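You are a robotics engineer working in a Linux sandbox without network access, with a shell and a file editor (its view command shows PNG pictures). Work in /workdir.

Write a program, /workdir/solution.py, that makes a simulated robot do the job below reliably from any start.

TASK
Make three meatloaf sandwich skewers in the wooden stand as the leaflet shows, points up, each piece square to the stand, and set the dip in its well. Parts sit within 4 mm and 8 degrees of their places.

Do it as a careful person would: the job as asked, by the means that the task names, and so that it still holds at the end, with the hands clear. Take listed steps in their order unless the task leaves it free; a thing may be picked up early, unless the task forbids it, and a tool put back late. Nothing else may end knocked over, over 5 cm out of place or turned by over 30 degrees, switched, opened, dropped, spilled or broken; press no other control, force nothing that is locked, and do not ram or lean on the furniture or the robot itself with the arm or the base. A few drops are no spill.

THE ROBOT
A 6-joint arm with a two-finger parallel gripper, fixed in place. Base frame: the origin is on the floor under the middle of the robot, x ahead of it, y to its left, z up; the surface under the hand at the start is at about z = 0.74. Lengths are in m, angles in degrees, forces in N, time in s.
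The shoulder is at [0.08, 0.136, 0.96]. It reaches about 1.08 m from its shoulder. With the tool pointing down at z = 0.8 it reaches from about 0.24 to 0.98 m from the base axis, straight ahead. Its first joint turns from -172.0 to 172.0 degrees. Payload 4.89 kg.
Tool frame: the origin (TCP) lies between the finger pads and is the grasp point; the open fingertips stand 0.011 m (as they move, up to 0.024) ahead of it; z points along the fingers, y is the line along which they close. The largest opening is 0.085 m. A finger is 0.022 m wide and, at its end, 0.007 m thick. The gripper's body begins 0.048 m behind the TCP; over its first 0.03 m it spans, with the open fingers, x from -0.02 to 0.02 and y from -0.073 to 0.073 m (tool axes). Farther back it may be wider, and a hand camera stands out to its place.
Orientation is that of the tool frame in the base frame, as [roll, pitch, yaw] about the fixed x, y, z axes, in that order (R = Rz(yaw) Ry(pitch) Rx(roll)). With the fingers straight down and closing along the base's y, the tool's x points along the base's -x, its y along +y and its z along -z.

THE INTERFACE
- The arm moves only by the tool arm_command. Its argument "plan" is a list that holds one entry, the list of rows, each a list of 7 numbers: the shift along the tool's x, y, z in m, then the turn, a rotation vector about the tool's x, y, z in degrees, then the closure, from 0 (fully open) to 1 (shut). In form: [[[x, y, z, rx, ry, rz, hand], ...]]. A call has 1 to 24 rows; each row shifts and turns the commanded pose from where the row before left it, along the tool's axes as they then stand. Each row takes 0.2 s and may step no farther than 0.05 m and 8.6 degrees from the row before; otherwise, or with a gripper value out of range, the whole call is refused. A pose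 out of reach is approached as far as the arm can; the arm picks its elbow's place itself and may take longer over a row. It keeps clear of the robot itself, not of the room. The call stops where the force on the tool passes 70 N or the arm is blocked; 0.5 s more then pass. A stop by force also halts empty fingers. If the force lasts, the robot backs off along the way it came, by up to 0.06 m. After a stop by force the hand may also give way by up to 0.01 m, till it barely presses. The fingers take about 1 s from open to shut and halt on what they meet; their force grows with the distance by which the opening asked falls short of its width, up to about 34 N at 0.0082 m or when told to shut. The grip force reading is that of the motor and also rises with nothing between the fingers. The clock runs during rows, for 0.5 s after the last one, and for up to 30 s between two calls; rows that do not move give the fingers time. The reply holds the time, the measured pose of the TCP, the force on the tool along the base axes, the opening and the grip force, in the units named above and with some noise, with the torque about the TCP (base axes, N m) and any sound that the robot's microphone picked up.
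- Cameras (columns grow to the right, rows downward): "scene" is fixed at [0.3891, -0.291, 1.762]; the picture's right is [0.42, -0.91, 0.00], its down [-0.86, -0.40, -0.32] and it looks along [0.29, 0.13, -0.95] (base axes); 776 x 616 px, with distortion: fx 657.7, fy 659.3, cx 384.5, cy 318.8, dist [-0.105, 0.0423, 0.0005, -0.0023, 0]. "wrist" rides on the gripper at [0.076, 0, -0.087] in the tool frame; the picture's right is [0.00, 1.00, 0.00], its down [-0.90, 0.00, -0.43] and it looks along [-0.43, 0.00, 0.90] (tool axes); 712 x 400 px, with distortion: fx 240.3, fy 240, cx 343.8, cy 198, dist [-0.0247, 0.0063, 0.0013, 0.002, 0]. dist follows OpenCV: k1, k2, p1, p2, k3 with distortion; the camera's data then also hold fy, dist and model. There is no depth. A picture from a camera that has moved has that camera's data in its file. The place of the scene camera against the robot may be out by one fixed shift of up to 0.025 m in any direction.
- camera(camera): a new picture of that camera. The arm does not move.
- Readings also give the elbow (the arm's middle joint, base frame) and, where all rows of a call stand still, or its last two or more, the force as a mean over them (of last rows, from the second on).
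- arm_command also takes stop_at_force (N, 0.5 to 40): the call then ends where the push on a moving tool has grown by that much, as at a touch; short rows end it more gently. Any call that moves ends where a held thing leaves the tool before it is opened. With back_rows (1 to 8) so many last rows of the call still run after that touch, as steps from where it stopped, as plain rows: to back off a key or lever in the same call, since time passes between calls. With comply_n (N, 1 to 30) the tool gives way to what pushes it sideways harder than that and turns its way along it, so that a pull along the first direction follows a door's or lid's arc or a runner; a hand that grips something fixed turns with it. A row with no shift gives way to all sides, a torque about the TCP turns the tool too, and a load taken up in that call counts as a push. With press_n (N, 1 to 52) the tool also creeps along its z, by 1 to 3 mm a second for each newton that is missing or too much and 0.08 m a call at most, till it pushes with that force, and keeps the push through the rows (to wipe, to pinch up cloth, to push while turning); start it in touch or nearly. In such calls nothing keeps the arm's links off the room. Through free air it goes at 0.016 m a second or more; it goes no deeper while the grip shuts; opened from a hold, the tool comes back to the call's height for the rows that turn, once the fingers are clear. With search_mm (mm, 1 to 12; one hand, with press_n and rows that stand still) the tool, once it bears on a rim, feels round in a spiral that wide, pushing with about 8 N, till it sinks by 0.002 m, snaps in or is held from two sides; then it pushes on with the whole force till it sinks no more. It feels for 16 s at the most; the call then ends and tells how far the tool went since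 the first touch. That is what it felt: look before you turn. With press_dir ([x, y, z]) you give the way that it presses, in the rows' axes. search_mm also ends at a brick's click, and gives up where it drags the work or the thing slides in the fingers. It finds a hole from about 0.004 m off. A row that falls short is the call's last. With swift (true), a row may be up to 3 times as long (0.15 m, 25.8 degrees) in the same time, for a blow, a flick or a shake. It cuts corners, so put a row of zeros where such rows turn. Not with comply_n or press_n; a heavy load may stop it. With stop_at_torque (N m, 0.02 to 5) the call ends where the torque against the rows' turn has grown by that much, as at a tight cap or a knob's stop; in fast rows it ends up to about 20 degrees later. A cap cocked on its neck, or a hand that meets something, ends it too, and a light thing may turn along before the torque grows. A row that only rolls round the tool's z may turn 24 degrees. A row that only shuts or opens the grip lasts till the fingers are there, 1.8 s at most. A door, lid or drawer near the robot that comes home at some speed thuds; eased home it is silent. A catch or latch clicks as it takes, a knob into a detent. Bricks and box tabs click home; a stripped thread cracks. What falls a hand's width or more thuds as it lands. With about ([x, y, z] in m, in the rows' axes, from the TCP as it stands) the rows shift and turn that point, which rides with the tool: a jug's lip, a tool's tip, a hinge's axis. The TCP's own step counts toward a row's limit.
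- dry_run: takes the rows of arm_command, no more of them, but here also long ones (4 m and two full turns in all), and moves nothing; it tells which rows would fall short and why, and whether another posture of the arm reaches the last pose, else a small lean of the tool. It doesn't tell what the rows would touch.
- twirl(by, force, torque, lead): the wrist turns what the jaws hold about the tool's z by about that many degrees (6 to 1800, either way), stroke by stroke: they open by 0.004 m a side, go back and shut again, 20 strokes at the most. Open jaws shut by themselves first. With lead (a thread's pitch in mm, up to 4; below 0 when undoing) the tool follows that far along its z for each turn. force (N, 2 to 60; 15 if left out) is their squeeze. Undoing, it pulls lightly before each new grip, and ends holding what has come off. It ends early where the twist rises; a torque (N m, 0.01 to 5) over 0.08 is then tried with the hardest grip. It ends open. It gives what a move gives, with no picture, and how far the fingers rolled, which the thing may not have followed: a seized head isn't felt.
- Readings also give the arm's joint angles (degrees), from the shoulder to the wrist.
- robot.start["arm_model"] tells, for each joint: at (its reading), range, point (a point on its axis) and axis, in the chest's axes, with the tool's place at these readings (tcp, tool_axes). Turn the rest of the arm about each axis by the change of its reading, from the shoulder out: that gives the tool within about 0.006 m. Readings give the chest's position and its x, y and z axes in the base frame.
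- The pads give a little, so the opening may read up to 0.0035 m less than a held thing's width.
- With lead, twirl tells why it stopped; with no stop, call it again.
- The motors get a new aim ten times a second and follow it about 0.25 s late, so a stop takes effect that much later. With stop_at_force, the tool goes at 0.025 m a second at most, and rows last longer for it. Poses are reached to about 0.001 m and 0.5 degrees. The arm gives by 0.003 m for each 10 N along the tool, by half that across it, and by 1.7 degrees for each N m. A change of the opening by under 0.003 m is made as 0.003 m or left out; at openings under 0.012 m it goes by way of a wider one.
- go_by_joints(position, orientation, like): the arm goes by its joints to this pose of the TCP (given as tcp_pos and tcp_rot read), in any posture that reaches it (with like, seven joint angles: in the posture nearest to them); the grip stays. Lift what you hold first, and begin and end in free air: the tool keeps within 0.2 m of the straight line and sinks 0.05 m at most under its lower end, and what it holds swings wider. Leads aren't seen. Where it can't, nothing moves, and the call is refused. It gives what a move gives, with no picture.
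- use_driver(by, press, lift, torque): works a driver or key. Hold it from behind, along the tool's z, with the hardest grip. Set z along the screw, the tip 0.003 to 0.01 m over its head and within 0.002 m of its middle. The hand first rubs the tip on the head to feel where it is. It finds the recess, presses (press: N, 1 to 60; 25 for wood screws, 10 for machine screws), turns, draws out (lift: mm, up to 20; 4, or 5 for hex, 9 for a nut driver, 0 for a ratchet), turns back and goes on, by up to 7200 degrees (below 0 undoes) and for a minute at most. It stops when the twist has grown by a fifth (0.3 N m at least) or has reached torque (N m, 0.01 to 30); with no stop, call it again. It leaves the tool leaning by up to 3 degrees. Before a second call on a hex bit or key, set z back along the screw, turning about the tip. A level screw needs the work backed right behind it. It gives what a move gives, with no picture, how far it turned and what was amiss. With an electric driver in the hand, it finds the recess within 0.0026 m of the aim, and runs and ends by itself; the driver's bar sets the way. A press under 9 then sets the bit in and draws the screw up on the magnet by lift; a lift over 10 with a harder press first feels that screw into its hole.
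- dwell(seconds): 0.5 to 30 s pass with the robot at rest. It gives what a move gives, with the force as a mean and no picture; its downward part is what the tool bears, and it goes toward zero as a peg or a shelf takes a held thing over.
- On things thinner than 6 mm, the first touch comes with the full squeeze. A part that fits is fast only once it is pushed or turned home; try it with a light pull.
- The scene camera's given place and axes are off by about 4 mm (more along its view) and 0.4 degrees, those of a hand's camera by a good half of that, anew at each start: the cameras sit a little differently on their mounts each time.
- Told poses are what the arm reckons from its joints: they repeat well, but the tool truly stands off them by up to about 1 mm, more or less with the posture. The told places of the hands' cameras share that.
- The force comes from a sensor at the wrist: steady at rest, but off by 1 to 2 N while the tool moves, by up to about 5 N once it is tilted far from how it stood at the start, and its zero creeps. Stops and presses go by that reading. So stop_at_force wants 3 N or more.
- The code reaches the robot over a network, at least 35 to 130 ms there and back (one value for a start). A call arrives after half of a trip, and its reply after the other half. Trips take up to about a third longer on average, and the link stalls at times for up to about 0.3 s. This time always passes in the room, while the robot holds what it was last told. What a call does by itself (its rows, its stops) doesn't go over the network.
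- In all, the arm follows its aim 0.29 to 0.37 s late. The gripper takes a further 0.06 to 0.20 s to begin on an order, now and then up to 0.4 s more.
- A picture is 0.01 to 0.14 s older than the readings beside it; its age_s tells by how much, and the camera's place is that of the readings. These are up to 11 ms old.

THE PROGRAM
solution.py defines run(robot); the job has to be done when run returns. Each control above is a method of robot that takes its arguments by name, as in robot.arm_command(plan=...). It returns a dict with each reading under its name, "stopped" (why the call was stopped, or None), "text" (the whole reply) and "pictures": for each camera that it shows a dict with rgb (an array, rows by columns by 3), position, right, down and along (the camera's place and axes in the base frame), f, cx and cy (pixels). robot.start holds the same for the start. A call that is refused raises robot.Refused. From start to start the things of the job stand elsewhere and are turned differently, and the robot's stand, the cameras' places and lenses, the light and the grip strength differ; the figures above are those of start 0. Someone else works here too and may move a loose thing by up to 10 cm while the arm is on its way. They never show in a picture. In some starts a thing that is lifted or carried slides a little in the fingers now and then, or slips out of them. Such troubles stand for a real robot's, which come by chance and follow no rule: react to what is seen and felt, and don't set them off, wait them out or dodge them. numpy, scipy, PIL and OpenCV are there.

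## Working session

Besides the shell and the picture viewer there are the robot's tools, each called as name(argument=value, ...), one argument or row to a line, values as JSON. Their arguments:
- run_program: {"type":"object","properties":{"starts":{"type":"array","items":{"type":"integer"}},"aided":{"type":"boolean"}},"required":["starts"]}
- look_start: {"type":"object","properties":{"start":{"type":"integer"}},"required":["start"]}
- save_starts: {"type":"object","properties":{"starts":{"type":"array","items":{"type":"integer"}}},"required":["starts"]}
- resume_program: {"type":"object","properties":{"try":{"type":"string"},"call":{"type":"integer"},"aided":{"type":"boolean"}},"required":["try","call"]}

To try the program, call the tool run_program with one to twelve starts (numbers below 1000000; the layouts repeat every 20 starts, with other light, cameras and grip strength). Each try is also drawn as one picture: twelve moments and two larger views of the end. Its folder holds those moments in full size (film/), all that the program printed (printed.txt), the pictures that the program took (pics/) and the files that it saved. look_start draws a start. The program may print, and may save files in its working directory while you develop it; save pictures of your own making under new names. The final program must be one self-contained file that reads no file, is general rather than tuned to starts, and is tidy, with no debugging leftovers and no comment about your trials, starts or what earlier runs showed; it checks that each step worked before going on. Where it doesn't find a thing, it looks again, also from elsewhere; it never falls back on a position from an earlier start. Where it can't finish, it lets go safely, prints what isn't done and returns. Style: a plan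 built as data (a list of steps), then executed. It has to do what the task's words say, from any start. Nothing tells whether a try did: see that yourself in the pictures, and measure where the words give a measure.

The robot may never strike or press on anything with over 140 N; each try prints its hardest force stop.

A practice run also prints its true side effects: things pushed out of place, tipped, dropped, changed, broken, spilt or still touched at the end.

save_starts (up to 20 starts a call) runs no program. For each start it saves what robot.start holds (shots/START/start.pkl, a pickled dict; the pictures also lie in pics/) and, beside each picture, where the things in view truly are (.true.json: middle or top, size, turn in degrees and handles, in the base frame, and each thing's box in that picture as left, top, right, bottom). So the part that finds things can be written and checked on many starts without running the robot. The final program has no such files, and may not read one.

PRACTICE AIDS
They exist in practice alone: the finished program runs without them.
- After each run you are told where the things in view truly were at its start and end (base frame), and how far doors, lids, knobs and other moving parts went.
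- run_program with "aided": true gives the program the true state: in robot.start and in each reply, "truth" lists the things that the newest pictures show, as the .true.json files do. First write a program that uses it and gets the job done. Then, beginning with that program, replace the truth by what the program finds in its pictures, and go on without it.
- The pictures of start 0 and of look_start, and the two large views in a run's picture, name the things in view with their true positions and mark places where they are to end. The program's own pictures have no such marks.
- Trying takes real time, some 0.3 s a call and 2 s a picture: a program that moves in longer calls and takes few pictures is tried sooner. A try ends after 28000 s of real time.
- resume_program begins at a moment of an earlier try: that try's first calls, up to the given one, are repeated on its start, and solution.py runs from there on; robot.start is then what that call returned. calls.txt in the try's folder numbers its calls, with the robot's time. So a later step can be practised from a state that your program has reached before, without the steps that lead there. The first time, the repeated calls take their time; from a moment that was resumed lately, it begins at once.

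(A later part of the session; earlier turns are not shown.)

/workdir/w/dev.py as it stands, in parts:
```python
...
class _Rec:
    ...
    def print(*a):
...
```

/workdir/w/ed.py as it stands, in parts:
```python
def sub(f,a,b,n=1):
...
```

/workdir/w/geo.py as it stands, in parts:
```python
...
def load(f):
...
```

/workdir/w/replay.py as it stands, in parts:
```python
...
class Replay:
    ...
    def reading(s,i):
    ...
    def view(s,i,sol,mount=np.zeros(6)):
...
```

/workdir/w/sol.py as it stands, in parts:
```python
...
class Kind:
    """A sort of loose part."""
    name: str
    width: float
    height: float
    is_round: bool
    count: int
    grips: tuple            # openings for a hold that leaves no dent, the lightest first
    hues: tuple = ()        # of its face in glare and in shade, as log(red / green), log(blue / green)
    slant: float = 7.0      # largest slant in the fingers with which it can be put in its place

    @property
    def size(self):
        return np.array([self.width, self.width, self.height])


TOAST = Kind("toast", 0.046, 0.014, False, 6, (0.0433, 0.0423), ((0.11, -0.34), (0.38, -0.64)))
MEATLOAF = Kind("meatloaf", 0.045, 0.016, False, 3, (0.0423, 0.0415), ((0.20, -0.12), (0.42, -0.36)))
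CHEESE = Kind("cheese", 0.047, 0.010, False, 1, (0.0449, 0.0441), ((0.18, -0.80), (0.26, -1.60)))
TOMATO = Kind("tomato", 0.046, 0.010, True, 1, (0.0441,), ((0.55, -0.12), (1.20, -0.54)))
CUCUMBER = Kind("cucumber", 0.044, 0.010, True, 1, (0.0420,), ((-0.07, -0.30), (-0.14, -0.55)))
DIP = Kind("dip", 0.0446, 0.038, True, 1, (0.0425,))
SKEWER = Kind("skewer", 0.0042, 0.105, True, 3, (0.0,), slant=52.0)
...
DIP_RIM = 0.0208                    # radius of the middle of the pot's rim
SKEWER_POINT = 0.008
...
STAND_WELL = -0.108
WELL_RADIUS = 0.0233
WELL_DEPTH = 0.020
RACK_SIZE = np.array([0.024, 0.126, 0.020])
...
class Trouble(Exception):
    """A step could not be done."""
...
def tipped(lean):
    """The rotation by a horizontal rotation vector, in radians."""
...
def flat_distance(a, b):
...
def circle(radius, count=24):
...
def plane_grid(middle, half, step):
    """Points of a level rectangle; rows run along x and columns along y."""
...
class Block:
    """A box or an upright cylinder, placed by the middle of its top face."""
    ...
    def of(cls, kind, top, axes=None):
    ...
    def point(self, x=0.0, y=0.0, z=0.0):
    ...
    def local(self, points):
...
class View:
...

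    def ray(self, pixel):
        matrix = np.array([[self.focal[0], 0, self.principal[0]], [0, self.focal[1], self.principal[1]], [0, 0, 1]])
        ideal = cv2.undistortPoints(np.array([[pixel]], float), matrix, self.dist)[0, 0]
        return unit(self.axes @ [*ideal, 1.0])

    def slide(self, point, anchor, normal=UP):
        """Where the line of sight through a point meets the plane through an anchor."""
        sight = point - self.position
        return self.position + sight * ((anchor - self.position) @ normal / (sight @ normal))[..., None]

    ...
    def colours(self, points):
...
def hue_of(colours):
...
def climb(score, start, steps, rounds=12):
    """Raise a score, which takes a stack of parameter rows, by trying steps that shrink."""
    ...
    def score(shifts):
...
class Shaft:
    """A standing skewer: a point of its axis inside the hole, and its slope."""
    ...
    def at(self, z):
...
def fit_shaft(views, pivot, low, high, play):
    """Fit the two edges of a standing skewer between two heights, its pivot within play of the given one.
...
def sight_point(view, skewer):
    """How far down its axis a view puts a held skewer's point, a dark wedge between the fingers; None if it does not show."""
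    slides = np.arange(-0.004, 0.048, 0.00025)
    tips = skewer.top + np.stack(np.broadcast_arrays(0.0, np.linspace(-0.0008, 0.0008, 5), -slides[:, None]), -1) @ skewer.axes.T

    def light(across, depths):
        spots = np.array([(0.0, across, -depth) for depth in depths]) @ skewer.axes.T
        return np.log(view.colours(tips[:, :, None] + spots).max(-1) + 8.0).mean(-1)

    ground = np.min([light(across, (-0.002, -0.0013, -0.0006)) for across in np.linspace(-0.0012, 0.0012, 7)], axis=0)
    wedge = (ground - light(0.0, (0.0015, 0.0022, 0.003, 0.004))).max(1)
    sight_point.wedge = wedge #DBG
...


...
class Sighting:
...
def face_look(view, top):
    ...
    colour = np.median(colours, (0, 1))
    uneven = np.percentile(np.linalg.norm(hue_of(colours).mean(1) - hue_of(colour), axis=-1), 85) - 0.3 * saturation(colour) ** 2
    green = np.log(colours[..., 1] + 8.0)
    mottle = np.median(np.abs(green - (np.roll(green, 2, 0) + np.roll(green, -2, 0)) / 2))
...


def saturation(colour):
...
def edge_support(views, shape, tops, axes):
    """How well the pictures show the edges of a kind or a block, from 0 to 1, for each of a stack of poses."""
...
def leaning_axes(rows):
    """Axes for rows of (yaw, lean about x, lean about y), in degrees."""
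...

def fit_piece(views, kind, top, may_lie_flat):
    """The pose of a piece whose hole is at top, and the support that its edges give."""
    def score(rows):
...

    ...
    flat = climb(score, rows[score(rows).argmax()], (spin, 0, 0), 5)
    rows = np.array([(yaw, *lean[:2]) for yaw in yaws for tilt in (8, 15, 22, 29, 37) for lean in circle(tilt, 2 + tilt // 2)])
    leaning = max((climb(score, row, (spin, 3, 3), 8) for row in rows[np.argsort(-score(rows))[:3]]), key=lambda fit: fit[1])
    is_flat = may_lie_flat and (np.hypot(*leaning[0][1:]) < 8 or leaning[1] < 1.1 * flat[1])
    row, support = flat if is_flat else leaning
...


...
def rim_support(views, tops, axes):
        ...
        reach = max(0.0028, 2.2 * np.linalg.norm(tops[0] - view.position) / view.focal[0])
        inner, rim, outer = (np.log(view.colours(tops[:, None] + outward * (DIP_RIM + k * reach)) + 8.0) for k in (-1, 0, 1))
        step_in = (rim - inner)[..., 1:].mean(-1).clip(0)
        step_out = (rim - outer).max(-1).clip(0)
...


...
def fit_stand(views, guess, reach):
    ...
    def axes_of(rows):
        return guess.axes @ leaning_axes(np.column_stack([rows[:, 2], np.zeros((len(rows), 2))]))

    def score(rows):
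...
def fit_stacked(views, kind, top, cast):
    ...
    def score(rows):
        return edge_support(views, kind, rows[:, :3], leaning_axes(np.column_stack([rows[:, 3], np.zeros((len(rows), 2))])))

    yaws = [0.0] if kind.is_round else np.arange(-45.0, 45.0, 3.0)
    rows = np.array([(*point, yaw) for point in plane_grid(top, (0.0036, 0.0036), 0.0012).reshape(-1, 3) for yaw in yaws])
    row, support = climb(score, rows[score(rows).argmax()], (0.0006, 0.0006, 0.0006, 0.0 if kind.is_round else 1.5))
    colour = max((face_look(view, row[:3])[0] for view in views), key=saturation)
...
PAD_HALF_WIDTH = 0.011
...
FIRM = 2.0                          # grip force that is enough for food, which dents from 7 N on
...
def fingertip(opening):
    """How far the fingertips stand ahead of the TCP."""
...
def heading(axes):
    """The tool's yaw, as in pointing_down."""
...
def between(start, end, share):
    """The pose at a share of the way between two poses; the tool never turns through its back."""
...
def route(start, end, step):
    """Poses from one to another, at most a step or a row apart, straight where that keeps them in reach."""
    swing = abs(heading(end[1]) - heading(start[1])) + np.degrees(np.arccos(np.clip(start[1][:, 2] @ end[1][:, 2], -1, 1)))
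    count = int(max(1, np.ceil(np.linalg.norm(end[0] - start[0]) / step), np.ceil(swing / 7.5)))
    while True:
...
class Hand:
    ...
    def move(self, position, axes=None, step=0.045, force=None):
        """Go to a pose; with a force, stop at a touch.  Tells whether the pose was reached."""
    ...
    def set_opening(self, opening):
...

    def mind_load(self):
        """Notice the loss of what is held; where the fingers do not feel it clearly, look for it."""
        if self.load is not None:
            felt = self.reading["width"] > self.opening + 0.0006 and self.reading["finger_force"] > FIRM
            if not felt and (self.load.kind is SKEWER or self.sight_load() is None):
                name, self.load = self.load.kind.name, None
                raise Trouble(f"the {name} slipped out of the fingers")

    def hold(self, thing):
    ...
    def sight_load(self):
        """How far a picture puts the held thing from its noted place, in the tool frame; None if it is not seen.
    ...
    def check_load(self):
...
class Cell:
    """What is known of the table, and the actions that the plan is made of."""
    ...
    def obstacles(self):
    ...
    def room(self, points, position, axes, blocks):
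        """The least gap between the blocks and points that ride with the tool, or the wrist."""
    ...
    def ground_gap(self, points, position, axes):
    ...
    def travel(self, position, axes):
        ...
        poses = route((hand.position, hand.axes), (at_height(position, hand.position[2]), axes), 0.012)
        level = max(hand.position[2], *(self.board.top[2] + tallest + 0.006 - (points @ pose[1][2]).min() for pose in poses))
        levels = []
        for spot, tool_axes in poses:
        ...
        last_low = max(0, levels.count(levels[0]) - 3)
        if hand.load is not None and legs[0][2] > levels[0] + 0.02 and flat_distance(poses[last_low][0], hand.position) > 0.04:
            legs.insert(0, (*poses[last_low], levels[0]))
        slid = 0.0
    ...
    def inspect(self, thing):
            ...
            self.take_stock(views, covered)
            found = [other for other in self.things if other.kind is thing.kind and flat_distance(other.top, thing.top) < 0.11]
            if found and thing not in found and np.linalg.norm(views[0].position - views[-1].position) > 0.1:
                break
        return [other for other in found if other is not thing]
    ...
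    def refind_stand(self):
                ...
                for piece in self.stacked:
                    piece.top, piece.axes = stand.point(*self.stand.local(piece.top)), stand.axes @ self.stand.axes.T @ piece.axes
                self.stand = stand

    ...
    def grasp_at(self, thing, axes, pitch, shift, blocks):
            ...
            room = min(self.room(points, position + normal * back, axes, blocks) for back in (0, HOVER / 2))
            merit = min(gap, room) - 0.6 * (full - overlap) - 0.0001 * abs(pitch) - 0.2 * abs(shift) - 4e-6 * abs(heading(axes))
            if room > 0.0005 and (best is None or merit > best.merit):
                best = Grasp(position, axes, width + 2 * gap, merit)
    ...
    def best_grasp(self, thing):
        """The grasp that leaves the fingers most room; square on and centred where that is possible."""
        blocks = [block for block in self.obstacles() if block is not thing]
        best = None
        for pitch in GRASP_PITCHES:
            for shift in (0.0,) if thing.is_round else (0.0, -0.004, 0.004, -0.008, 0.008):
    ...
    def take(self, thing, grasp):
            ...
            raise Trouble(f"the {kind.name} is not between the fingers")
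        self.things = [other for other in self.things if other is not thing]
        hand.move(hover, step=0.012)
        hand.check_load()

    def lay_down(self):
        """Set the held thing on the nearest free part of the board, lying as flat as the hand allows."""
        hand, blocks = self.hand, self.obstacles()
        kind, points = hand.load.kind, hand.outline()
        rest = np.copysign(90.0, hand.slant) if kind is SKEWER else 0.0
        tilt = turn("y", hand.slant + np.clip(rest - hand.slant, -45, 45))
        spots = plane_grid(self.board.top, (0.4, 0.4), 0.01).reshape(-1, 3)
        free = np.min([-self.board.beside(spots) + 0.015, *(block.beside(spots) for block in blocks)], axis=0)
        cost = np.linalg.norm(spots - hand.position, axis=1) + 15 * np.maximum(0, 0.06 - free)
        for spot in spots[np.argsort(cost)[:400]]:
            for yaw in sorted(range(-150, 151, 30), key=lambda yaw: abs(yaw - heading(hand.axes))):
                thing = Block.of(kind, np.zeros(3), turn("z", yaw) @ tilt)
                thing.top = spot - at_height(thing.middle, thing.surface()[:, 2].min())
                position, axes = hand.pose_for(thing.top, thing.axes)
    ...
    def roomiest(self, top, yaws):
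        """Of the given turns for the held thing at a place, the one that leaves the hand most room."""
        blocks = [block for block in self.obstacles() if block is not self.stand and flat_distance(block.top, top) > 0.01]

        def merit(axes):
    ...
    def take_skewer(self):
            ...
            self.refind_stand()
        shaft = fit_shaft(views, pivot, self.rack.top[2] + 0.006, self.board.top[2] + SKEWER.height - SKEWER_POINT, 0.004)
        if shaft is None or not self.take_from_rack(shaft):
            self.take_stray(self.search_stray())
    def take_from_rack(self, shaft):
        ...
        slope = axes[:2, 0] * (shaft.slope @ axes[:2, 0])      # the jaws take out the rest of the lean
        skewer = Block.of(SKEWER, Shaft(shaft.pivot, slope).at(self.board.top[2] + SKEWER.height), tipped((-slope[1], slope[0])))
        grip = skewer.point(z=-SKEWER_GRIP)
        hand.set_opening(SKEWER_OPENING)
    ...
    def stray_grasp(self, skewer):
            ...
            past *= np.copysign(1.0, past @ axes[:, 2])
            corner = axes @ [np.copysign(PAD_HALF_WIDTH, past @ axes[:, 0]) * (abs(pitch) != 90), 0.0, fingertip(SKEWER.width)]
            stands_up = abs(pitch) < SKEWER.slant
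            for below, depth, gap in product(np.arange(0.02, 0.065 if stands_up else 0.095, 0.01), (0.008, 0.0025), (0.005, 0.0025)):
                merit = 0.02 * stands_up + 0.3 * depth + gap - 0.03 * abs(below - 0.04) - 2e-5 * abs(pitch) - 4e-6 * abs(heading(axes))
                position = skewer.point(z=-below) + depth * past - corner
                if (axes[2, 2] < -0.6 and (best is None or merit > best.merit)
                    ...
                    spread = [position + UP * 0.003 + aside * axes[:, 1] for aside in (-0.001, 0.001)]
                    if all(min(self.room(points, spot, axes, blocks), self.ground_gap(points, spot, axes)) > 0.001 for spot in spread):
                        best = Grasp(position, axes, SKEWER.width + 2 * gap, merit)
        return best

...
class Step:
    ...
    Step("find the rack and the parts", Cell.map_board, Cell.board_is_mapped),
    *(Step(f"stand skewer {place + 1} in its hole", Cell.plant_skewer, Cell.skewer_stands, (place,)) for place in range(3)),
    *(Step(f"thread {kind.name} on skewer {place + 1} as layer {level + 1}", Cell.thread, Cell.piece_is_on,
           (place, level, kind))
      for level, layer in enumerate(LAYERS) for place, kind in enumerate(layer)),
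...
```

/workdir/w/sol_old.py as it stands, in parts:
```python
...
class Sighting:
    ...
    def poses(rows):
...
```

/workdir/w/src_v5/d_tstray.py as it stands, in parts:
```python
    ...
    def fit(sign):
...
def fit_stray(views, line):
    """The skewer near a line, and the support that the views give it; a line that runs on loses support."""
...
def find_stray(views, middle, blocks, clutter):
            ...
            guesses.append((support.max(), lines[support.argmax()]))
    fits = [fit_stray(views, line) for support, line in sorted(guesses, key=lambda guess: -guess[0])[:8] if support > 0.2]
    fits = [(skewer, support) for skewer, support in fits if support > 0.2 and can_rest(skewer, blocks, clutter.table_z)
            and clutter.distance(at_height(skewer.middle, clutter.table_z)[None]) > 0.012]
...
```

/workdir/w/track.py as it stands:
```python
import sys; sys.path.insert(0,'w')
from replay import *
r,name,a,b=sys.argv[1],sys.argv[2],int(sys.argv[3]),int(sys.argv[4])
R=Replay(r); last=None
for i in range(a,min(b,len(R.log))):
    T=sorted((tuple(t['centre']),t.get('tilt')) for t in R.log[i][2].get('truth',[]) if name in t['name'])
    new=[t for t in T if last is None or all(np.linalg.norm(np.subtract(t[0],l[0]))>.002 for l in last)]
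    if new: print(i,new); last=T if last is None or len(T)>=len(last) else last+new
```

```bash
cd /workdir && python3 - <<'EOF'
import sys; sys.path.insert(0,'w')
from ed import *
T='src/d_tstray.py'
sub(A,"WELL_RADIUS = 0.0233\n","")
between(B,"    def ray(self, pixel):","    def slide(self","")
# creeping hold
sub(E,'''    def mind_load(self):
        """Notice the loss of what is held; where the fingers do not feel it clearly, look for it."""
        if self.load is not None:
            felt = self.reading["width"] > self.opening + 0.0006 and self.reading["finger_force"] > FIRM
            if not felt and (self.load.kind is SKEWER or self.sight_load() is None):
                name, self.load = self.load.kind.name, None
                raise Trouble(f"the {name} slipped out of the fingers")
''','''    @property
    def feels_load(self):
        return self.reading["width"] > self.opening + 0.0006 and self.reading["finger_force"] > FIRM

    def mind_load(self):
        """Notice the loss of what is held; where the fingers do not feel it clearly, look for it."""
        if self.load is not None and not self.feels_load and (self.load.kind is SKEWER or self.sight_load() is None):
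            name, self.load = self.load.kind.name, None
            raise Trouble(f"the {name} slipped out of the fingers")
''')
sub(F,'''        self.things = [other for other in self.things if other is not thing]
        hand.move(hover, step=0.012)
        hand.check_load()
''','''        self.things = [other for other in self.things if other is not thing]
        gripped_at = hand.load.top
        hand.move(hover, step=0.012)
        hand.check_load()
        if not hand.feels_load and (hand.load.top - gripped_at) @ [1, 0, 1] > 0.0008:
            self.put_back(thing, grasp)
            raise Trouble(f"the hold on the {kind.name} is too weak to carry it")

    def put_back(self, thing, grasp):
        """Let go of a thing that has just been lifted, with the fingertips close over the place where it lay."""
        hand, hover = self.hand, self.hand.position
        hand.load = None
        hand.move(grasp.position + thing.axes[:, 2] * 0.008, step=0.012)
        hand.set_opening(grasp.opening)
        self.things.append(thing)
        hand.move(hover, step=0.012)
''')
# long lines
sub(C,'''    """How far down its axis a view puts a held skewer's point, a dark wedge between the fingers; None if it does not show."""
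    slides = np.arange(-0.004, 0.048, 0.00025)
    tips = skewer.top + np.stack(np.broadcast_arrays(0.0, np.linspace(-0.0008, 0.0008, 5), -slides[:, None]), -1) @ skewer.axes.T
''','''    """How far down its axis a view puts a held skewer's point, a dark wedge between the fingers; None if not seen."""
    slides, sideways = np.arange(-0.004, 0.048, 0.00025), np.linspace(-0.0008, 0.0008, 5)
    tips = skewer.top + np.stack(np.broadcast_arrays(0.0, sideways, -slides[:, None]), -1) @ skewer.axes.T
''')
sub(D,'''    uneven = np.percentile(np.linalg.norm(hue_of(colours).mean(1) - hue_of(colour), axis=-1), 85) - 0.3 * saturation(colour) ** 2
''','''    changes = np.linalg.norm(hue_of(colours).mean(1) - hue_of(colour), axis=-1)
    uneven = np.percentile(changes, 85) - 0.3 * saturation(colour) ** 2
''')
sub(D,'''    rows = np.array([(yaw, *lean[:2]) for yaw in yaws for tilt in (8, 15, 22, 29, 37) for lean in circle(tilt, 2 + tilt // 2)])
    leaning = max((climb(score, row, (spin, 3, 3), 8) for row in rows[np.argsort(-score(rows))[:3]]), key=lambda fit: fit[1])
''','''    leans = [lean[:2] for tilt in (8, 15, 22, 29, 37) for lean in circle(tilt, 2 + tilt // 2)]
    rows = np.array([(yaw, *lean) for yaw in yaws for lean in leans])
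    fits = [climb(score, row, (spin, 3, 3), 8) for row in rows[np.argsort(-score(rows))[:3]]]
    leaning = max(fits, key=lambda fit: fit[1])
''')
sub(D,'''        inner, rim, outer = (np.log(view.colours(tops[:, None] + outward * (DIP_RIM + k * reach)) + 8.0) for k in (-1, 0, 1))
''','''        rings = (tops[:, None] + outward * (DIP_RIM + k * reach) for k in (-1, 0, 1))
        inner, rim, outer = (np.log(view.colours(ring) + 8.0) for ring in rings)
''')
sub(D,'''def fit_piece(views''','''def level_axes(yaws):
    return Rotation.from_euler("z", yaws[:, None], degrees=True).as_matrix()


def fit_piece(views''')
sub(D,'''        return edge_support(views, kind, rows[:, :3], leaning_axes(np.column_stack([rows[:, 3], np.zeros((len(rows), 2))])))
''','''        return edge_support(views, kind, rows[:, :3], level_axes(rows[:, 3]))
''')
sub(D,'''        return guess.axes @ leaning_axes(np.column_stack([rows[:, 2], np.zeros((len(rows), 2))]))
''','''        return guess.axes @ level_axes(rows[:, 2])
''')
sub(D,'''    rows = np.array([(*point, yaw) for point in plane_grid(top, (0.0036, 0.0036), 0.0012).reshape(-1, 3) for yaw in yaws])
''','''    points = plane_grid(top, (0.0036, 0.0036), 0.0012).reshape(-1, 3)
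    rows = np.array([(*point, yaw) for point in points for yaw in yaws])
''')
sub(T,'''    fits = [fit_stray(views, line) for support, line in sorted(guesses, key=lambda guess: -guess[0])[:8] if support > 0.2]
''','''    guesses.sort(key=lambda guess: -guess[0])
    fits = [fit_stray(views, line) for support, line in guesses[:8] if support > 0.2]
''')
sub(E,'''    swing = abs(heading(end[1]) - heading(start[1])) + np.degrees(np.arccos(np.clip(start[1][:, 2] @ end[1][:, 2], -1, 1)))
''','''    lean = np.degrees(np.arccos(np.clip(start[1][:, 2] @ end[1][:, 2], -1, 1)))
    swing = abs(heading(end[1]) - heading(start[1])) + lean
''')
sub(F,'''        level = max(hand.position[2], *(self.board.top[2] + tallest + 0.006 - (points @ pose[1][2]).min() for pose in poses))
''','''        hangs = -min((points @ tool_axes[2]).min() for _, tool_axes in poses)
        level = max(hand.position[2], self.board.top[2] + tallest + 0.006 + hangs)
''')
sub(F,'''        if hand.load is not None and legs[0][2] > levels[0] + 0.02 and flat_distance(poses[last_low][0], hand.position) > 0.04:
''','''        climbs_late = legs[0][2] > levels[0] + 0.02 and flat_distance(poses[last_low][0], hand.position) > 0.04
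        if hand.load is not None and climbs_late:
''')
sub(F,'''            found = [other for other in self.things if other.kind is thing.kind and flat_distance(other.top, thing.top) < 0.11]
''','''            found = [other for other in self.things
                     if other.kind is thing.kind and flat_distance(other.top, thing.top) < 0.11]
''')
sub(F,'''                    piece.top, piece.axes = stand.point(*self.stand.local(piece.top)), stand.axes @ self.stand.axes.T @ piece.axes
''','''                    piece.top = stand.point(*self.stand.local(piece.top))
                    piece.axes = stand.axes @ self.stand.axes.T @ piece.axes
''')
sub(F,'''            merit = min(gap, room) - 0.6 * (full - overlap) - 0.0001 * abs(pitch) - 0.2 * abs(shift) - 4e-6 * abs(heading(axes))
''','''            merit = (min(gap, room) - 0.6 * (full - overlap)
                     - 0.0001 * abs(pitch) - 0.2 * abs(shift) - 4e-6 * abs(heading(axes)))
''')
sub(F,'''        blocks = [block for block in self.obstacles() if block is not self.stand and flat_distance(block.top, top) > 0.01]
''','''        blocks = [block for block in self.obstacles()
                  if block is not self.stand and flat_distance(block.top, top) > 0.01]
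''')
sub(F,'''        shaft = fit_shaft(views, pivot, self.rack.top[2] + 0.006, self.board.top[2] + SKEWER.height - SKEWER_POINT, 0.004)
''','''        shoulder = self.board.top[2] + SKEWER.height - SKEWER_POINT
        shaft = fit_shaft(views, pivot, self.rack.top[2] + 0.006, shoulder, 0.004)
''')
sub(F,'''        skewer = Block.of(SKEWER, Shaft(shaft.pivot, slope).at(self.board.top[2] + SKEWER.height), tipped((-slope[1], slope[0])))
''','''        point = Shaft(shaft.pivot, slope).at(self.board.top[2] + SKEWER.height)
        skewer = Block.of(SKEWER, point, tipped((-slope[1], slope[0])))
''')
sub(F,'''            corner = axes @ [np.copysign(PAD_HALF_WIDTH, past @ axes[:, 0]) * (abs(pitch) != 90), 0.0, fingertip(SKEWER.width)]
            stands_up = abs(pitch) < SKEWER.slant
            for below, depth, gap in product(np.arange(0.02, 0.065 if stands_up else 0.095, 0.01), (0.008, 0.0025), (0.005, 0.0025)):
                merit = 0.02 * stands_up + 0.3 * depth + gap - 0.03 * abs(below - 0.04) - 2e-5 * abs(pitch) - 4e-6 * abs(heading(axes))
''','''            side = np.copysign(PAD_HALF_WIDTH, past @ axes[:, 0]) * (abs(pitch) != 90)
            corner = axes @ [side, 0.0, fingertip(SKEWER.width)]
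            stands_up = abs(pitch) < SKEWER.slant
            holds = np.arange(0.02, 0.065 if stands_up else 0.095, 0.01)
            for below, depth, gap in product(holds, (0.008, 0.0025), (0.005, 0.0025)):
                merit = (0.02 * stands_up + 0.3 * depth + gap
                         - 0.03 * abs(below - 0.04) - 2e-5 * abs(pitch) - 4e-6 * abs(heading(axes)))
''')
sub(F,'''                    if all(min(self.room(points, spot, axes, blocks), self.ground_gap(points, spot, axes)) > 0.001 for spot in spread):
''','''                    if all(min(self.room(points, spot, axes, blocks), self.ground_gap(points, spot, axes)) > 0.001
                           for spot in spread):
''')
sub(G,'''    *(Step(f"stand skewer {place + 1} in its hole", Cell.plant_skewer, Cell.skewer_stands, (place,)) for place in range(3)),
''','''    *(Step(f"stand skewer {place + 1} in its hole", Cell.plant_skewer, Cell.skewer_stands, (place,))
      for place in range(3)),
''')
EOF
python3 w/final.py; grep -n "\.ray(" -r src | head; sh w/build.sh; python3 - <<'EOF'
import sys; sys.path.insert(0,'/workdir/w')
import sol, numpy as np
y=np.array([1.,20,-33.]); print(np.abs(sol.level_axes(y)-sol.leaning_axes(np.column_stack([y,np.zeros((3,2))]))).max(), sol.level_axes(y[:1]).shape)
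EOF
```

```text
undefined []
unused def run
2014 lines; over 120: 0 ; over 130: 0 max 120
3.3306690738754696e-16 (1, 3, 3)
```

run_program(
  starts=[70,81,71,74],
  aided=true,
)

```text
start 70: the program ran to its end; ended at 905 s after 719 calls; force stops 0; side effects: none; picture: runs/026_start70/film.png
truly, at the start (base frame, m): dip pot middle [0.657, -0.438, 0.771], turned -91.0 degrees; toast square middle [0.511, -0.039, 0.759], turned -98.0 degrees; toast square middle [0.53, 0.117, 0.759], turned 173.0 degrees; steel skewer middle [0.71, -0.131, 0.804], turned -90.0 degrees; meatloaf square middle [0.594, -0.591, 0.748], turned -176.0 degrees; tomato slice middle [0.716, -0.308, 0.757], turned 173.0 degrees; toast square middle [0.495, 0.033, 0.759], turned 78.0 degrees; toast square middle [0.595, 0.095, 0.759], turned -85.0 degrees; steel skewer middle [0.71, -0.176, 0.804], turned -90.0 degrees; meatloaf square middle [0.584, -0.398, 0.76], turned -94.0 degrees; cheese square middle [0.465, -0.281, 0.757], turned 83.0 degrees; toast square middle [0.699, 0.022, 0.759], turned -61.0 degrees; toast square middle [0.667, 0.121, 0.759], turned -118.0 degrees; steel skewer middle [0.71, -0.221, 0.804], turned -90.0 degrees; meatloaf square middle [0.727, -0.385, 0.76], turned 163.0 degrees; cucumber slice middle [0.454, -0.631, 0.745], turned -34.0 degrees
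truly, at the end (base frame, m): dip pot middle [0.61, -0.313, 0.775], turned -175.0 degrees; toast square middle [0.61, -0.237, 0.823], turned 180.0 degrees; toast square middle [0.61, -0.166, 0.783], turned 90.0 degrees; steel skewer middle [0.61, -0.093, 0.808], turned -90.0 degrees; meatloaf square middle [0.61, -0.166, 0.798], turned 180.0 degrees; tomato slice middle [0.61, -0.094, 0.811], turned -106.0 degrees; toast square middle [0.61, -0.165, 0.823], turned 90.0 degrees; toast square middle [0.61, -0.093, 0.783], turned 0.0 degrees; steel skewer middle [0.609, -0.165, 0.808], turned -90.0 degrees; meatloaf square middle [0.61, -0.236, 0.798], turned -90.0 degrees; cheese square middle [0.609, -0.165, 0.811], turned 0.0 degrees; toast square middle [0.61, -0.093, 0.823], turned 0.0 degrees; toast square middle [0.609, -0.237, 0.783], turned 179.0 degrees; steel skewer middle [0.609, -0.237, 0.808], turned -90.0 degrees; meatloaf square middle [0.61, -0.093, 0.798], turned 90.0 degrees; cucumber slice middle [0.61, -0.237, 0.811], turned 52.0 degrees
436 thread tomato on skewer 1 as layer 3: the hold on the tomato is too weak to carry it
719 The three skewers and the dip are in the stand.

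start 81: the program ran to its end; ended at 889 s after 703 calls; force stops 0; side effects: none; picture: runs/026_start81/film.png
truly, at the start (base frame, m): dip pot middle [0.527, -0.193, 0.771], turned 61.0 degrees; toast square middle [0.761, 0.02, 0.759], turned 96.0 degrees; toast square middle [0.552, 0.237, 0.759], turned 91.0 degrees; steel skewer middle [0.76, -0.031, 0.804], turned -90.0 degrees; meatloaf square middle [0.496, -0.352, 0.76], turned 91.0 degrees; tomato slice middle [0.683, -0.413, 0.757], turned 7.0 degrees; toast square middle [0.549, 0.036, 0.759], turned -150.0 degrees; toast square middle [0.639, 0.256, 0.756], turned 152.0 degrees; steel skewer middle [0.76, -0.076, 0.804], turned -90.0 degrees; meatloaf square middle [0.79, -0.487, 0.748], turned -8.0 degrees; cheese square middle [0.598, -0.503, 0.745], turned -85.0 degrees; toast square middle [0.807, 0.159, 0.757], turned 132.0 degrees; toast square middle [0.728, 0.221, 0.759], turned 155.0 degrees; steel skewer middle [0.76, -0.121, 0.804], turned -90.0 degrees; meatloaf square middle [0.784, -0.378, 0.76], turned 145.0 degrees; cucumber slice middle [0.51, -0.459, 0.755], turned -114.0 degrees
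truly, at the end (base frame, m): dip pot middle [0.659, -0.214, 0.775], turned 135.0 degrees; toast square middle [0.659, -0.137, 0.823], turned 90.0 degrees; toast square middle [0.66, 0.008, 0.783], turned -179.0 degrees; steel skewer middle [0.66, 0.008, 0.808], turned -90.0 degrees; meatloaf square middle [0.66, 0.007, 0.798], turned 180.0 degrees; tomato slice middle [0.659, 0.007, 0.811], turned -81.0 degrees; toast square middle [0.661, -0.137, 0.783], turned -90.0 degrees; toast square middle [0.66, 0.007, 0.823], turned 90.0 degrees; steel skewer middle [0.66, -0.064, 0.808], turned -90.0 degrees; meatloaf square middle [0.661, -0.136, 0.798], turned 0.0 degrees; cheese square middle [0.66, -0.065, 0.811], turned 0.0 degrees; toast square middle [0.66, -0.064, 0.823], turned -180.0 degrees; toast square middle [0.659, -0.065, 0.783], turned 90.0 degrees; steel skewer middle [0.66, -0.138, 0.808], turned -90.0 degrees; meatloaf square middle [0.66, -0.065, 0.798], turned 90.0 degrees; cucumber slice middle [0.66, -0.137, 0.811], turned -120.0 degrees
703 The three skewers and the dip are in the stand.

start 71: the program ran to its end; ended at 1026 s after 753 calls; force stops 0; side effects: none; picture: runs/026_start71/film.png
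truly, at the start (base frame, m): dip pot middle [0.542, -0.268, 0.771], turned -130.0 degrees; toast square middle [0.818, -0.115, 0.759], turned -84.0 degrees; toast square middle [0.705, 0.039, 0.759], turned -13.0 degrees; steel skewer middle [0.81, -0.181, 0.804], turned -90.0 degrees; meatloaf square middle [0.602, -0.442, 0.76], turned 81.0 degrees; tomato slice middle [0.737, -0.64, 0.745], turned -117.0 degrees; toast square middle [0.742, -0.065, 0.759], turned -102.0 degrees; toast square middle [0.776, 0.084, 0.759], turned -100.0 degrees; steel skewer middle [0.81, -0.226, 0.804], turned -90.0 degrees; meatloaf square middle [0.623, -0.27, 0.76], turned -172.0 degrees; cheese square middle [0.827, -0.628, 0.752], turned -160.0 degrees; toast square middle [0.806, -0.037, 0.759], turned -92.0 degrees; toast square middle [0.858, 0.028, 0.756], turned 175.0 degrees; steel skewer middle [0.81, -0.271, 0.804], turned -90.0 degrees; meatloaf square middle [0.702, -0.526, 0.76], turned -100.0 degrees; cucumber slice middle [0.628, -0.603, 0.757], turned 141.0 degrees
truly, at the end (base frame, m): dip pot middle [0.71, -0.363, 0.775], turned 153.0 degrees; toast square middle [0.71, -0.144, 0.823], turned -90.0 degrees; toast square middle [0.709, -0.287, 0.783], turned -90.0 degrees; steel skewer middle [0.71, -0.143, 0.808], turned -90.0 degrees; meatloaf square middle [0.71, -0.287, 0.798], turned 0.0 degrees; tomato slice middle [0.71, -0.141, 0.811], turned -54.0 degrees; toast square middle [0.71, -0.215, 0.823], turned -90.0 degrees; toast square middle [0.711, -0.215, 0.783], turned 180.0 degrees; steel skewer middle [0.71, -0.215, 0.808], turned -90.0 degrees; meatloaf square middle [0.71, -0.143, 0.798], turned -90.0 degrees; cheese square middle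 [0.71, -0.214, 0.811], turned 90.0 degrees; toast square middle [0.709, -0.142, 0.783], turned 179.0 degrees; toast square middle [0.71, -0.288, 0.823], turned 90.0 degrees; steel skewer middle [0.71, -0.287, 0.808], turned -90.0 degrees; meatloaf square middle [0.711, -0.214, 0.798], turned 180.0 degrees; cucumber slice middle [0.71, -0.286, 0.811], turned 66.0 degrees
753 The three skewers and the dip are in the stand.

start 74: the program ran to its end; ended at 941 s after 714 calls; force stops 0; side effects: none; picture: runs/026_start74/film.png
truly, at the start (base frame, m): dip pot middle [0.434, -0.205, 0.771], turned 28.0 degrees; toast square middle [0.563, 0.189, 0.759], turned 168.0 degrees; toast square middle [0.495, 0.22, 0.759], turned -8.0 degrees; steel skewer middle [0.66, 0.018, 0.804], turned -90.0 degrees; meatloaf square middle [0.391, -0.367, 0.76], turned 119.0 degrees; tomato slice middle [0.563, -0.41, 0.755], turned 161.0 degrees; toast square middle [0.663, 0.163, 0.759], turned 158.0 degrees; toast square middle [0.552, 0.302, 0.757], turned -5.0 degrees; steel skewer middle [0.66, -0.027, 0.804], turned -90.0 degrees; meatloaf square middle [0.545, -0.273, 0.76], turned -84.0 degrees; cheese square middle [0.617, -0.294, 0.757], turned -67.0 degrees; toast square middle [0.699, 0.244, 0.759], turned 91.0 degrees; toast square middle [0.633, 0.245, 0.759], turned -94.0 degrees; steel skewer middle [0.66, -0.072, 0.804], turned -90.0 degrees; meatloaf square middle [0.658, -0.443, 0.748], turned 31.0 degrees; cucumber slice middle [0.48, -0.383, 0.757], turned 88.0 degrees
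truly, at the end (base frame, m): dip pot middle [0.559, -0.162, 0.775], turned 103.0 degrees; toast square middle [0.56, 0.057, 0.823], turned 90.0 degrees; toast square middle [0.56, -0.087, 0.783], turned -91.0 degrees; steel skewer middle [0.56, 0.057, 0.808], turned -90.0 degrees; meatloaf square middle [0.56, -0.015, 0.798], turned -180.0 degrees; tomato slice middle [0.56, 0.058, 0.811], turned 179.0 degrees; toast square middle [0.561, -0.014, 0.823], turned 90.0 degrees; toast square middle [0.56, -0.086, 0.823], turned 0.0 degrees; steel skewer middle [0.56, -0.015, 0.808], turned -90.0 degrees; meatloaf square middle [0.561, 0.057, 0.798], turned 0.0 degrees; cheese square middle [0.559, -0.015, 0.811], turned 0.0 degrees; toast square middle [0.56, 0.058, 0.783], turned 180.0 degrees; toast square middle [0.561, -0.015, 0.783], turned -179.0 degrees; steel skewer middle [0.56, -0.087, 0.808], turned -90.0 degrees; meatloaf square middle [0.561, -0.087, 0.798], turned 90.0 degrees; cucumber slice middle [0.56, -0.087, 0.811], turned 8.0 degrees
714 The three skewers and the dip are in the stand.
```

```bash
cd /workdir && python3 w/t_creep.py tomato 'runs/026*'; grep -n -A14 "take tomato" runs/026_start70/full.txt | cut -c1-150 | head -40; python3 w/track.py runs/026_start70 tomato 415 445
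```

```text
026_start70 44.1 rel 357 z0 -20.5 2s:-1.3
026_start70 44.1 rel 343 z0 -18.5 2s:0.1 3s:0.0 5s:-0.3 6s:0.3 9s:0.8 10s:0.6 13s:0.8 14s:0.0
026_start71 44.1 rel 140 z0 -20.2 2s:-0.3 3s:-0.1 5s:-0.1 6s:0.1 8s:-0.4 12s:-0.3
026_start71 44.1 rel  37 z0 -17.8 2s:-1.0 3s:-1.5 5s:-1.4 7s:-1.1 9s:-1.4 11s:-1.5 14s:-1.0 15s:-1.1
026_start74 44.1 rel 274 z0 -18.8 2s:0.5 3s:-0.7 6s:-1.9 7s:-1.5 9s:-2.0 11s:-2.2 14s:-1.7 16s:-1.8
026_start81 44.1 rel 189 z0 -19.4 2s:0.2 3s:0.4 5s:0.4 7s:-0.2 9s:-0.5 11s:-0.2 13s:-0.3 15s:-0.3
140:   . 421 take tomato [ 0.7161 -0.3079  0.7628] yaw 0.0 tilt 0.0 heading -3.0 lean 0.0 open 58.0 merit 6.0
141-   . 425 lies_as_known (array([0.0625, 0.3125, 0.    ]), array([0.6447]))
142-   . 429 grip tomato 44.1 0.0445 1.5 [-0.3, -0.4, 0.7]
143-   . 430 load tomato [ 0.5248 -0.     14.7314] [-0.0937 -0.0938 -0.    ] 1.5
144-   . 432 load tomato [ 0.431  -0.0938 14.7314] [ 1.25 -0.   -0.  ] 0.4
145-   . 433 load tomato [ 0.431  -0.0938 14.7314] [1.4375 0.0625 0.    ] 0.4
146-thread tomato on skewer 1 as layer 3: the hold on the tomato is too weak to carry it
147-   . 436 STEP thread tomato on skewer 1 as layer 3 544.9
148-   . 443 fit_stand [-0.375   0.125  -0.1312] 0.67
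149-   . 443 shaft [0. 0.] [-0.3438  0.    ] [0.4006 0.3069 0.2897] [0.4018 0.3071 0.2948]
150:   . 447 take tomato [ 0.7161 -0.3076  0.7618] yaw 0.0 tilt 0.0 heading 12.0 lean 0.0 open 58.0 merit 6.0
151-   . 451 lies_as_known (array([0.4375, 0.125 , 0.    ]), array([0.6026]))
152-   . 455 grip tomato 44.1 0.0445 1.3 [-0.1, 0.1, 1.0]
153-   . 456 load tomato [-0.0717 -0.     13.6894] [-0.125  -0.0937  0.0002] 1.3
154-   . 458 load tomato [-0.1967 -0.0937 13.6896] [-0.0625 -0.375   0.0001] 1.2
155-   . 459 load tomato [-0.1967 -0.0937 13.6896] [-0.0625 -0.25    0.0001] 1.2
156-   . 461 load tomato [-0.2592 -0.3438 13.6897] [-0.1875  0.125   0.0003] 1.4
157-   . 463 load tomato [-0.2592 -0.3438 13.6897] [-0.1875  0.3125  0.0003] 0.7
158-   . 465 load tomato [-0.2592 -0.3438 13.6897] [-0.0937  0.375   0.0002] 1.0
159-   . 467 load tomato [-0.2592 -0.3438 13.6897] [-0.0937  0.5     0.0002] 1.2
160-   . 468 load tomato [-0.2592 -0.3438 13.6897] [ 0.0312  0.4062 -0.0001] 1.2
161-   . 470 load tomato [-0.228   0.0625 13.6897] [-0.0625  0.125   0.0001] 1.0
162-   . 472 load tomato [-0.228   0.0625 13.6897] [-0.25   -0.1875  0.0004] 0.6
163-   . 474 load tomato [-0.228   0.0625 13.6897] [ 0.1875  0.125  -0.0003] 0.9
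164-   . 475 load tomato [-0.228   0.0625 13.6897] [ 0.1875  0.0625 -0.0003] 0.9
415 [((0.716, -0.308, 0.757), 0)]
430 [((0.716, -0.308, 0.787), 0)]
433 [((0.716, -0.308, 0.759), 0)]
434 [((0.716, -0.308, 0.757), 0)]
```

View /workdir/runs/026_start70/film.png

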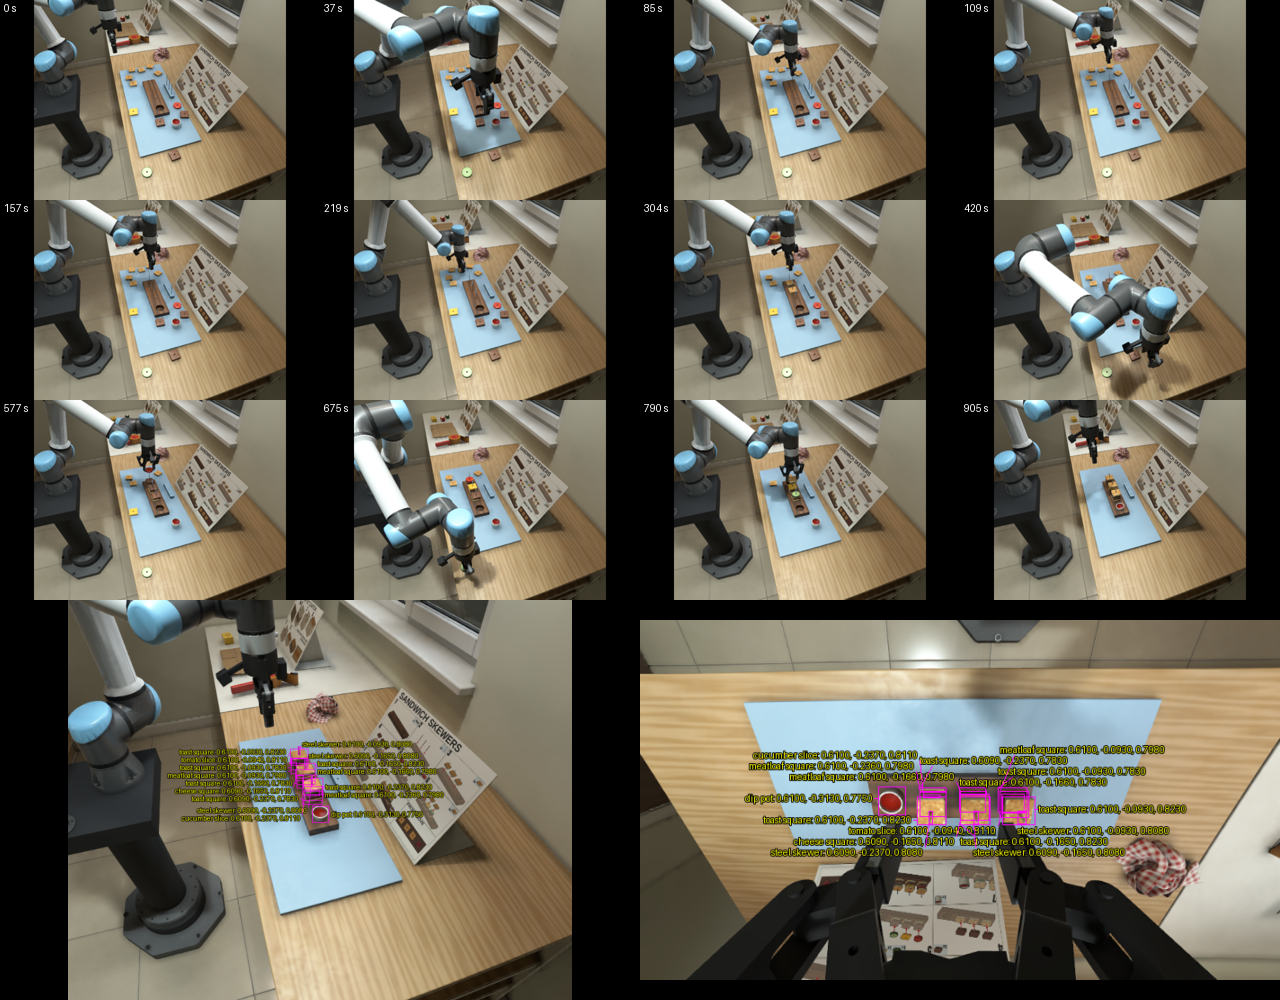

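```bash
cd /workdir && cp -r src w/src_v6 && python3 w/final.py && cp w/final_sol.py solution.py && python3 -c "import solution; print(len(solution.PLAN), [s.aim for s in solution.PLAN][:7])" && rm -rf __pycache__ && sed -n 56,72p solution.py && tail -32 solution.py && grep -n -i -E "dbg|truth|pickle|open\(|print\(" solution.py; grep -n "#" solution.py | grep -v -- "# ----" | cut -c1-170
```

```text
undefined []
unused def run
2014 lines; over 120: 0 ; over 130: 0 max 120
19 ['find the stand', 'find the rack and the parts', 'stand skewer 1 in its hole', 'stand skewer 2 in its hole', 'stand skewer 3 in its hole', 'thread toast on skewer 1 as layer 1', 'thread toast on skewer 2 as layer 1']
STAND_HOLE_DEPTH = 0.020
STAND_HOLES = (0.112, 0.040, -0.032)    # along the stand from its middle, as on the leaflet
STAND_WELL = -0.108
WELL_DEPTH = 0.020
RACK_SIZE = np.array([0.024, 0.126, 0.020])
RACK_PITCH = 0.045

UP = np.array([0.0, 0.0, 1.0])


class Trouble(Exception):
    """A step could not be done."""


# --------------------------------------------------------------------------- geometry

def turn(axis, degrees):
]
ATTEMPTS = 6


def attempt(aim, action, *arguments):
    """The action's result; if it meets trouble, say so and give None."""
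    try:
        return action(*arguments)
    except (Trouble, ValueError, LookupError) as trouble:
        print(f"{aim}: {trouble}")


def carry_out(cell, step):
    """Try a step until its check passes."""
    for _ in range(ATTEMPTS):
        attempt(step.aim, step.action, cell, *step.arguments)
        for _ in range(ATTEMPTS):
            if cell.hand.load is not None:
                attempt("free the hand", cell.lay_down)
        if attempt(step.aim, step.check, cell, *step.arguments):
            return True
    return False


def run(robot):
    cell = Cell(robot)
    for index, step in enumerate(PLAN):
        if not carry_out(cell, step):
            attempt("let go", cell.let_go)
            print("Not done:", "; ".join(later.aim for later in PLAN[index:]))
            return
    print("The three skewers and the dip are in the stand.")
1991:        print(f"{aim}: {trouble}")
2011:            print("Not done:", "; ".join(later.aim for later in PLAN[index:]))
2013:    print("The three skewers and the dip are in the stand.")
28:    grips: tuple            # openings for a hold that leaves no dent, the lightest first
29:    hues: tuple = ()        # of its face in glare and in shade, as log(red / green), log(blue / green)
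30:    slant: float = 7.0      # largest slant in the fingers with which it can be put in its place
46:TABLE_Z = 0.74                      # first guess only; heights are measured from the stand
49:BOARD_MARGIN = 0.22                 # what lies farther from the board is not part of the job
51:DIP_RIM = 0.0208                    # radius of the middle of the pot's rim
53:SKEWER_LEAN = 0.045                 # largest slope that the play of a hole allows
57:STAND_HOLES = (0.112, 0.040, -0.032)    # along the stand from its middle, as on the leaflet
181:        self.screens = ()           # level blocks that hide what lies lower behind them
819:ROD_SECTION = 0.0012 * np.array([-3, -1, 0, 1, 3])      # beside it, on it, beside it
820:UPRIGHT = 0.98                                          # upward part of the direction of a skewer that stands
958:PALM = 0.048                        # behind the TCP
961:ARM_SPAN = 0.802                    # shoulder to wrist with the elbow still a little bent
964:FIRM = 2.0                          # grip force that is enough for food, which dents from 7 N on
967:HOVER = 0.032                       # over a thing, before taking it and after leaving it
1063:        self.load = None            # what is held, as a Block in the tool frame
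1135:                self.set_opening(kind.width + 0.004)        # the jaws make no small changes
1234:LOOK_HEIGHT = 0.130                 # of the TCP over the stand: a held piece clears the skewers
1236:SURVEYS = (                         # TCP places from the middle of the stand; later sets fill the gaps
1240:CALIBRATION_POSES = (               # x, y, z from the middle hole; yaw, pitch
1243:ROUND_SKEWER = ((-0.06, -0.085), (-0.065, 0.0), (-0.06, 0.085))    # camera places from what is looked at
1247:ROUND_STRAY = ((0.035, -0.05), (-0.035, -0.05), (-0.035, 0.05), (0.035, 0.05))     # along it and across it
1249:CREEP = 0.0012                      # row length where a touch would dent something
1250:SKEWER_GRIP = 0.032                 # below its point
1254:                key=lambda probe: np.hypot(probe[0], 1.8 * probe[1]))    # along the pads and across them
1280:        self.things = []                                # the loose ones
1281:        self.unfound = 0                                # how many the last full search did not find
1282:        self.twist = 0                                  # turn of the jaws on round things, new for each try
1283:        self.racked = RACK_SLOTS                        # slots of the rack that hold a skewer
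1284:        self.shafts = {}                                # skewers in the stand, by place
1285:        self.stacks = [[] for _ in STAND_HOLES]         # the pieces on each, as last seen
1648:                    hand.load.top = hand.load.top - hand.axes.T @ UP * foot()[2]       # it hangs lower than was noted
1731:        slope = axes[:2, 0] * (shaft.slope @ axes[:2, 0])      # the jaws take out the rest of the lean
1774:        skewer.top = skewer.top + UP * max(0.0, SKEWER.width / 2 - gap)        # its shadow makes it seem lower
1870:        hand.load = None                                    # the skewer keeps it from here on
1971:LAYERS = ((TOAST,) * 3, (MEATLOAF,) * 3, (TOMATO, CHEESE, CUCUMBER), (TOAST,) * 3)     # from the end without the well
```

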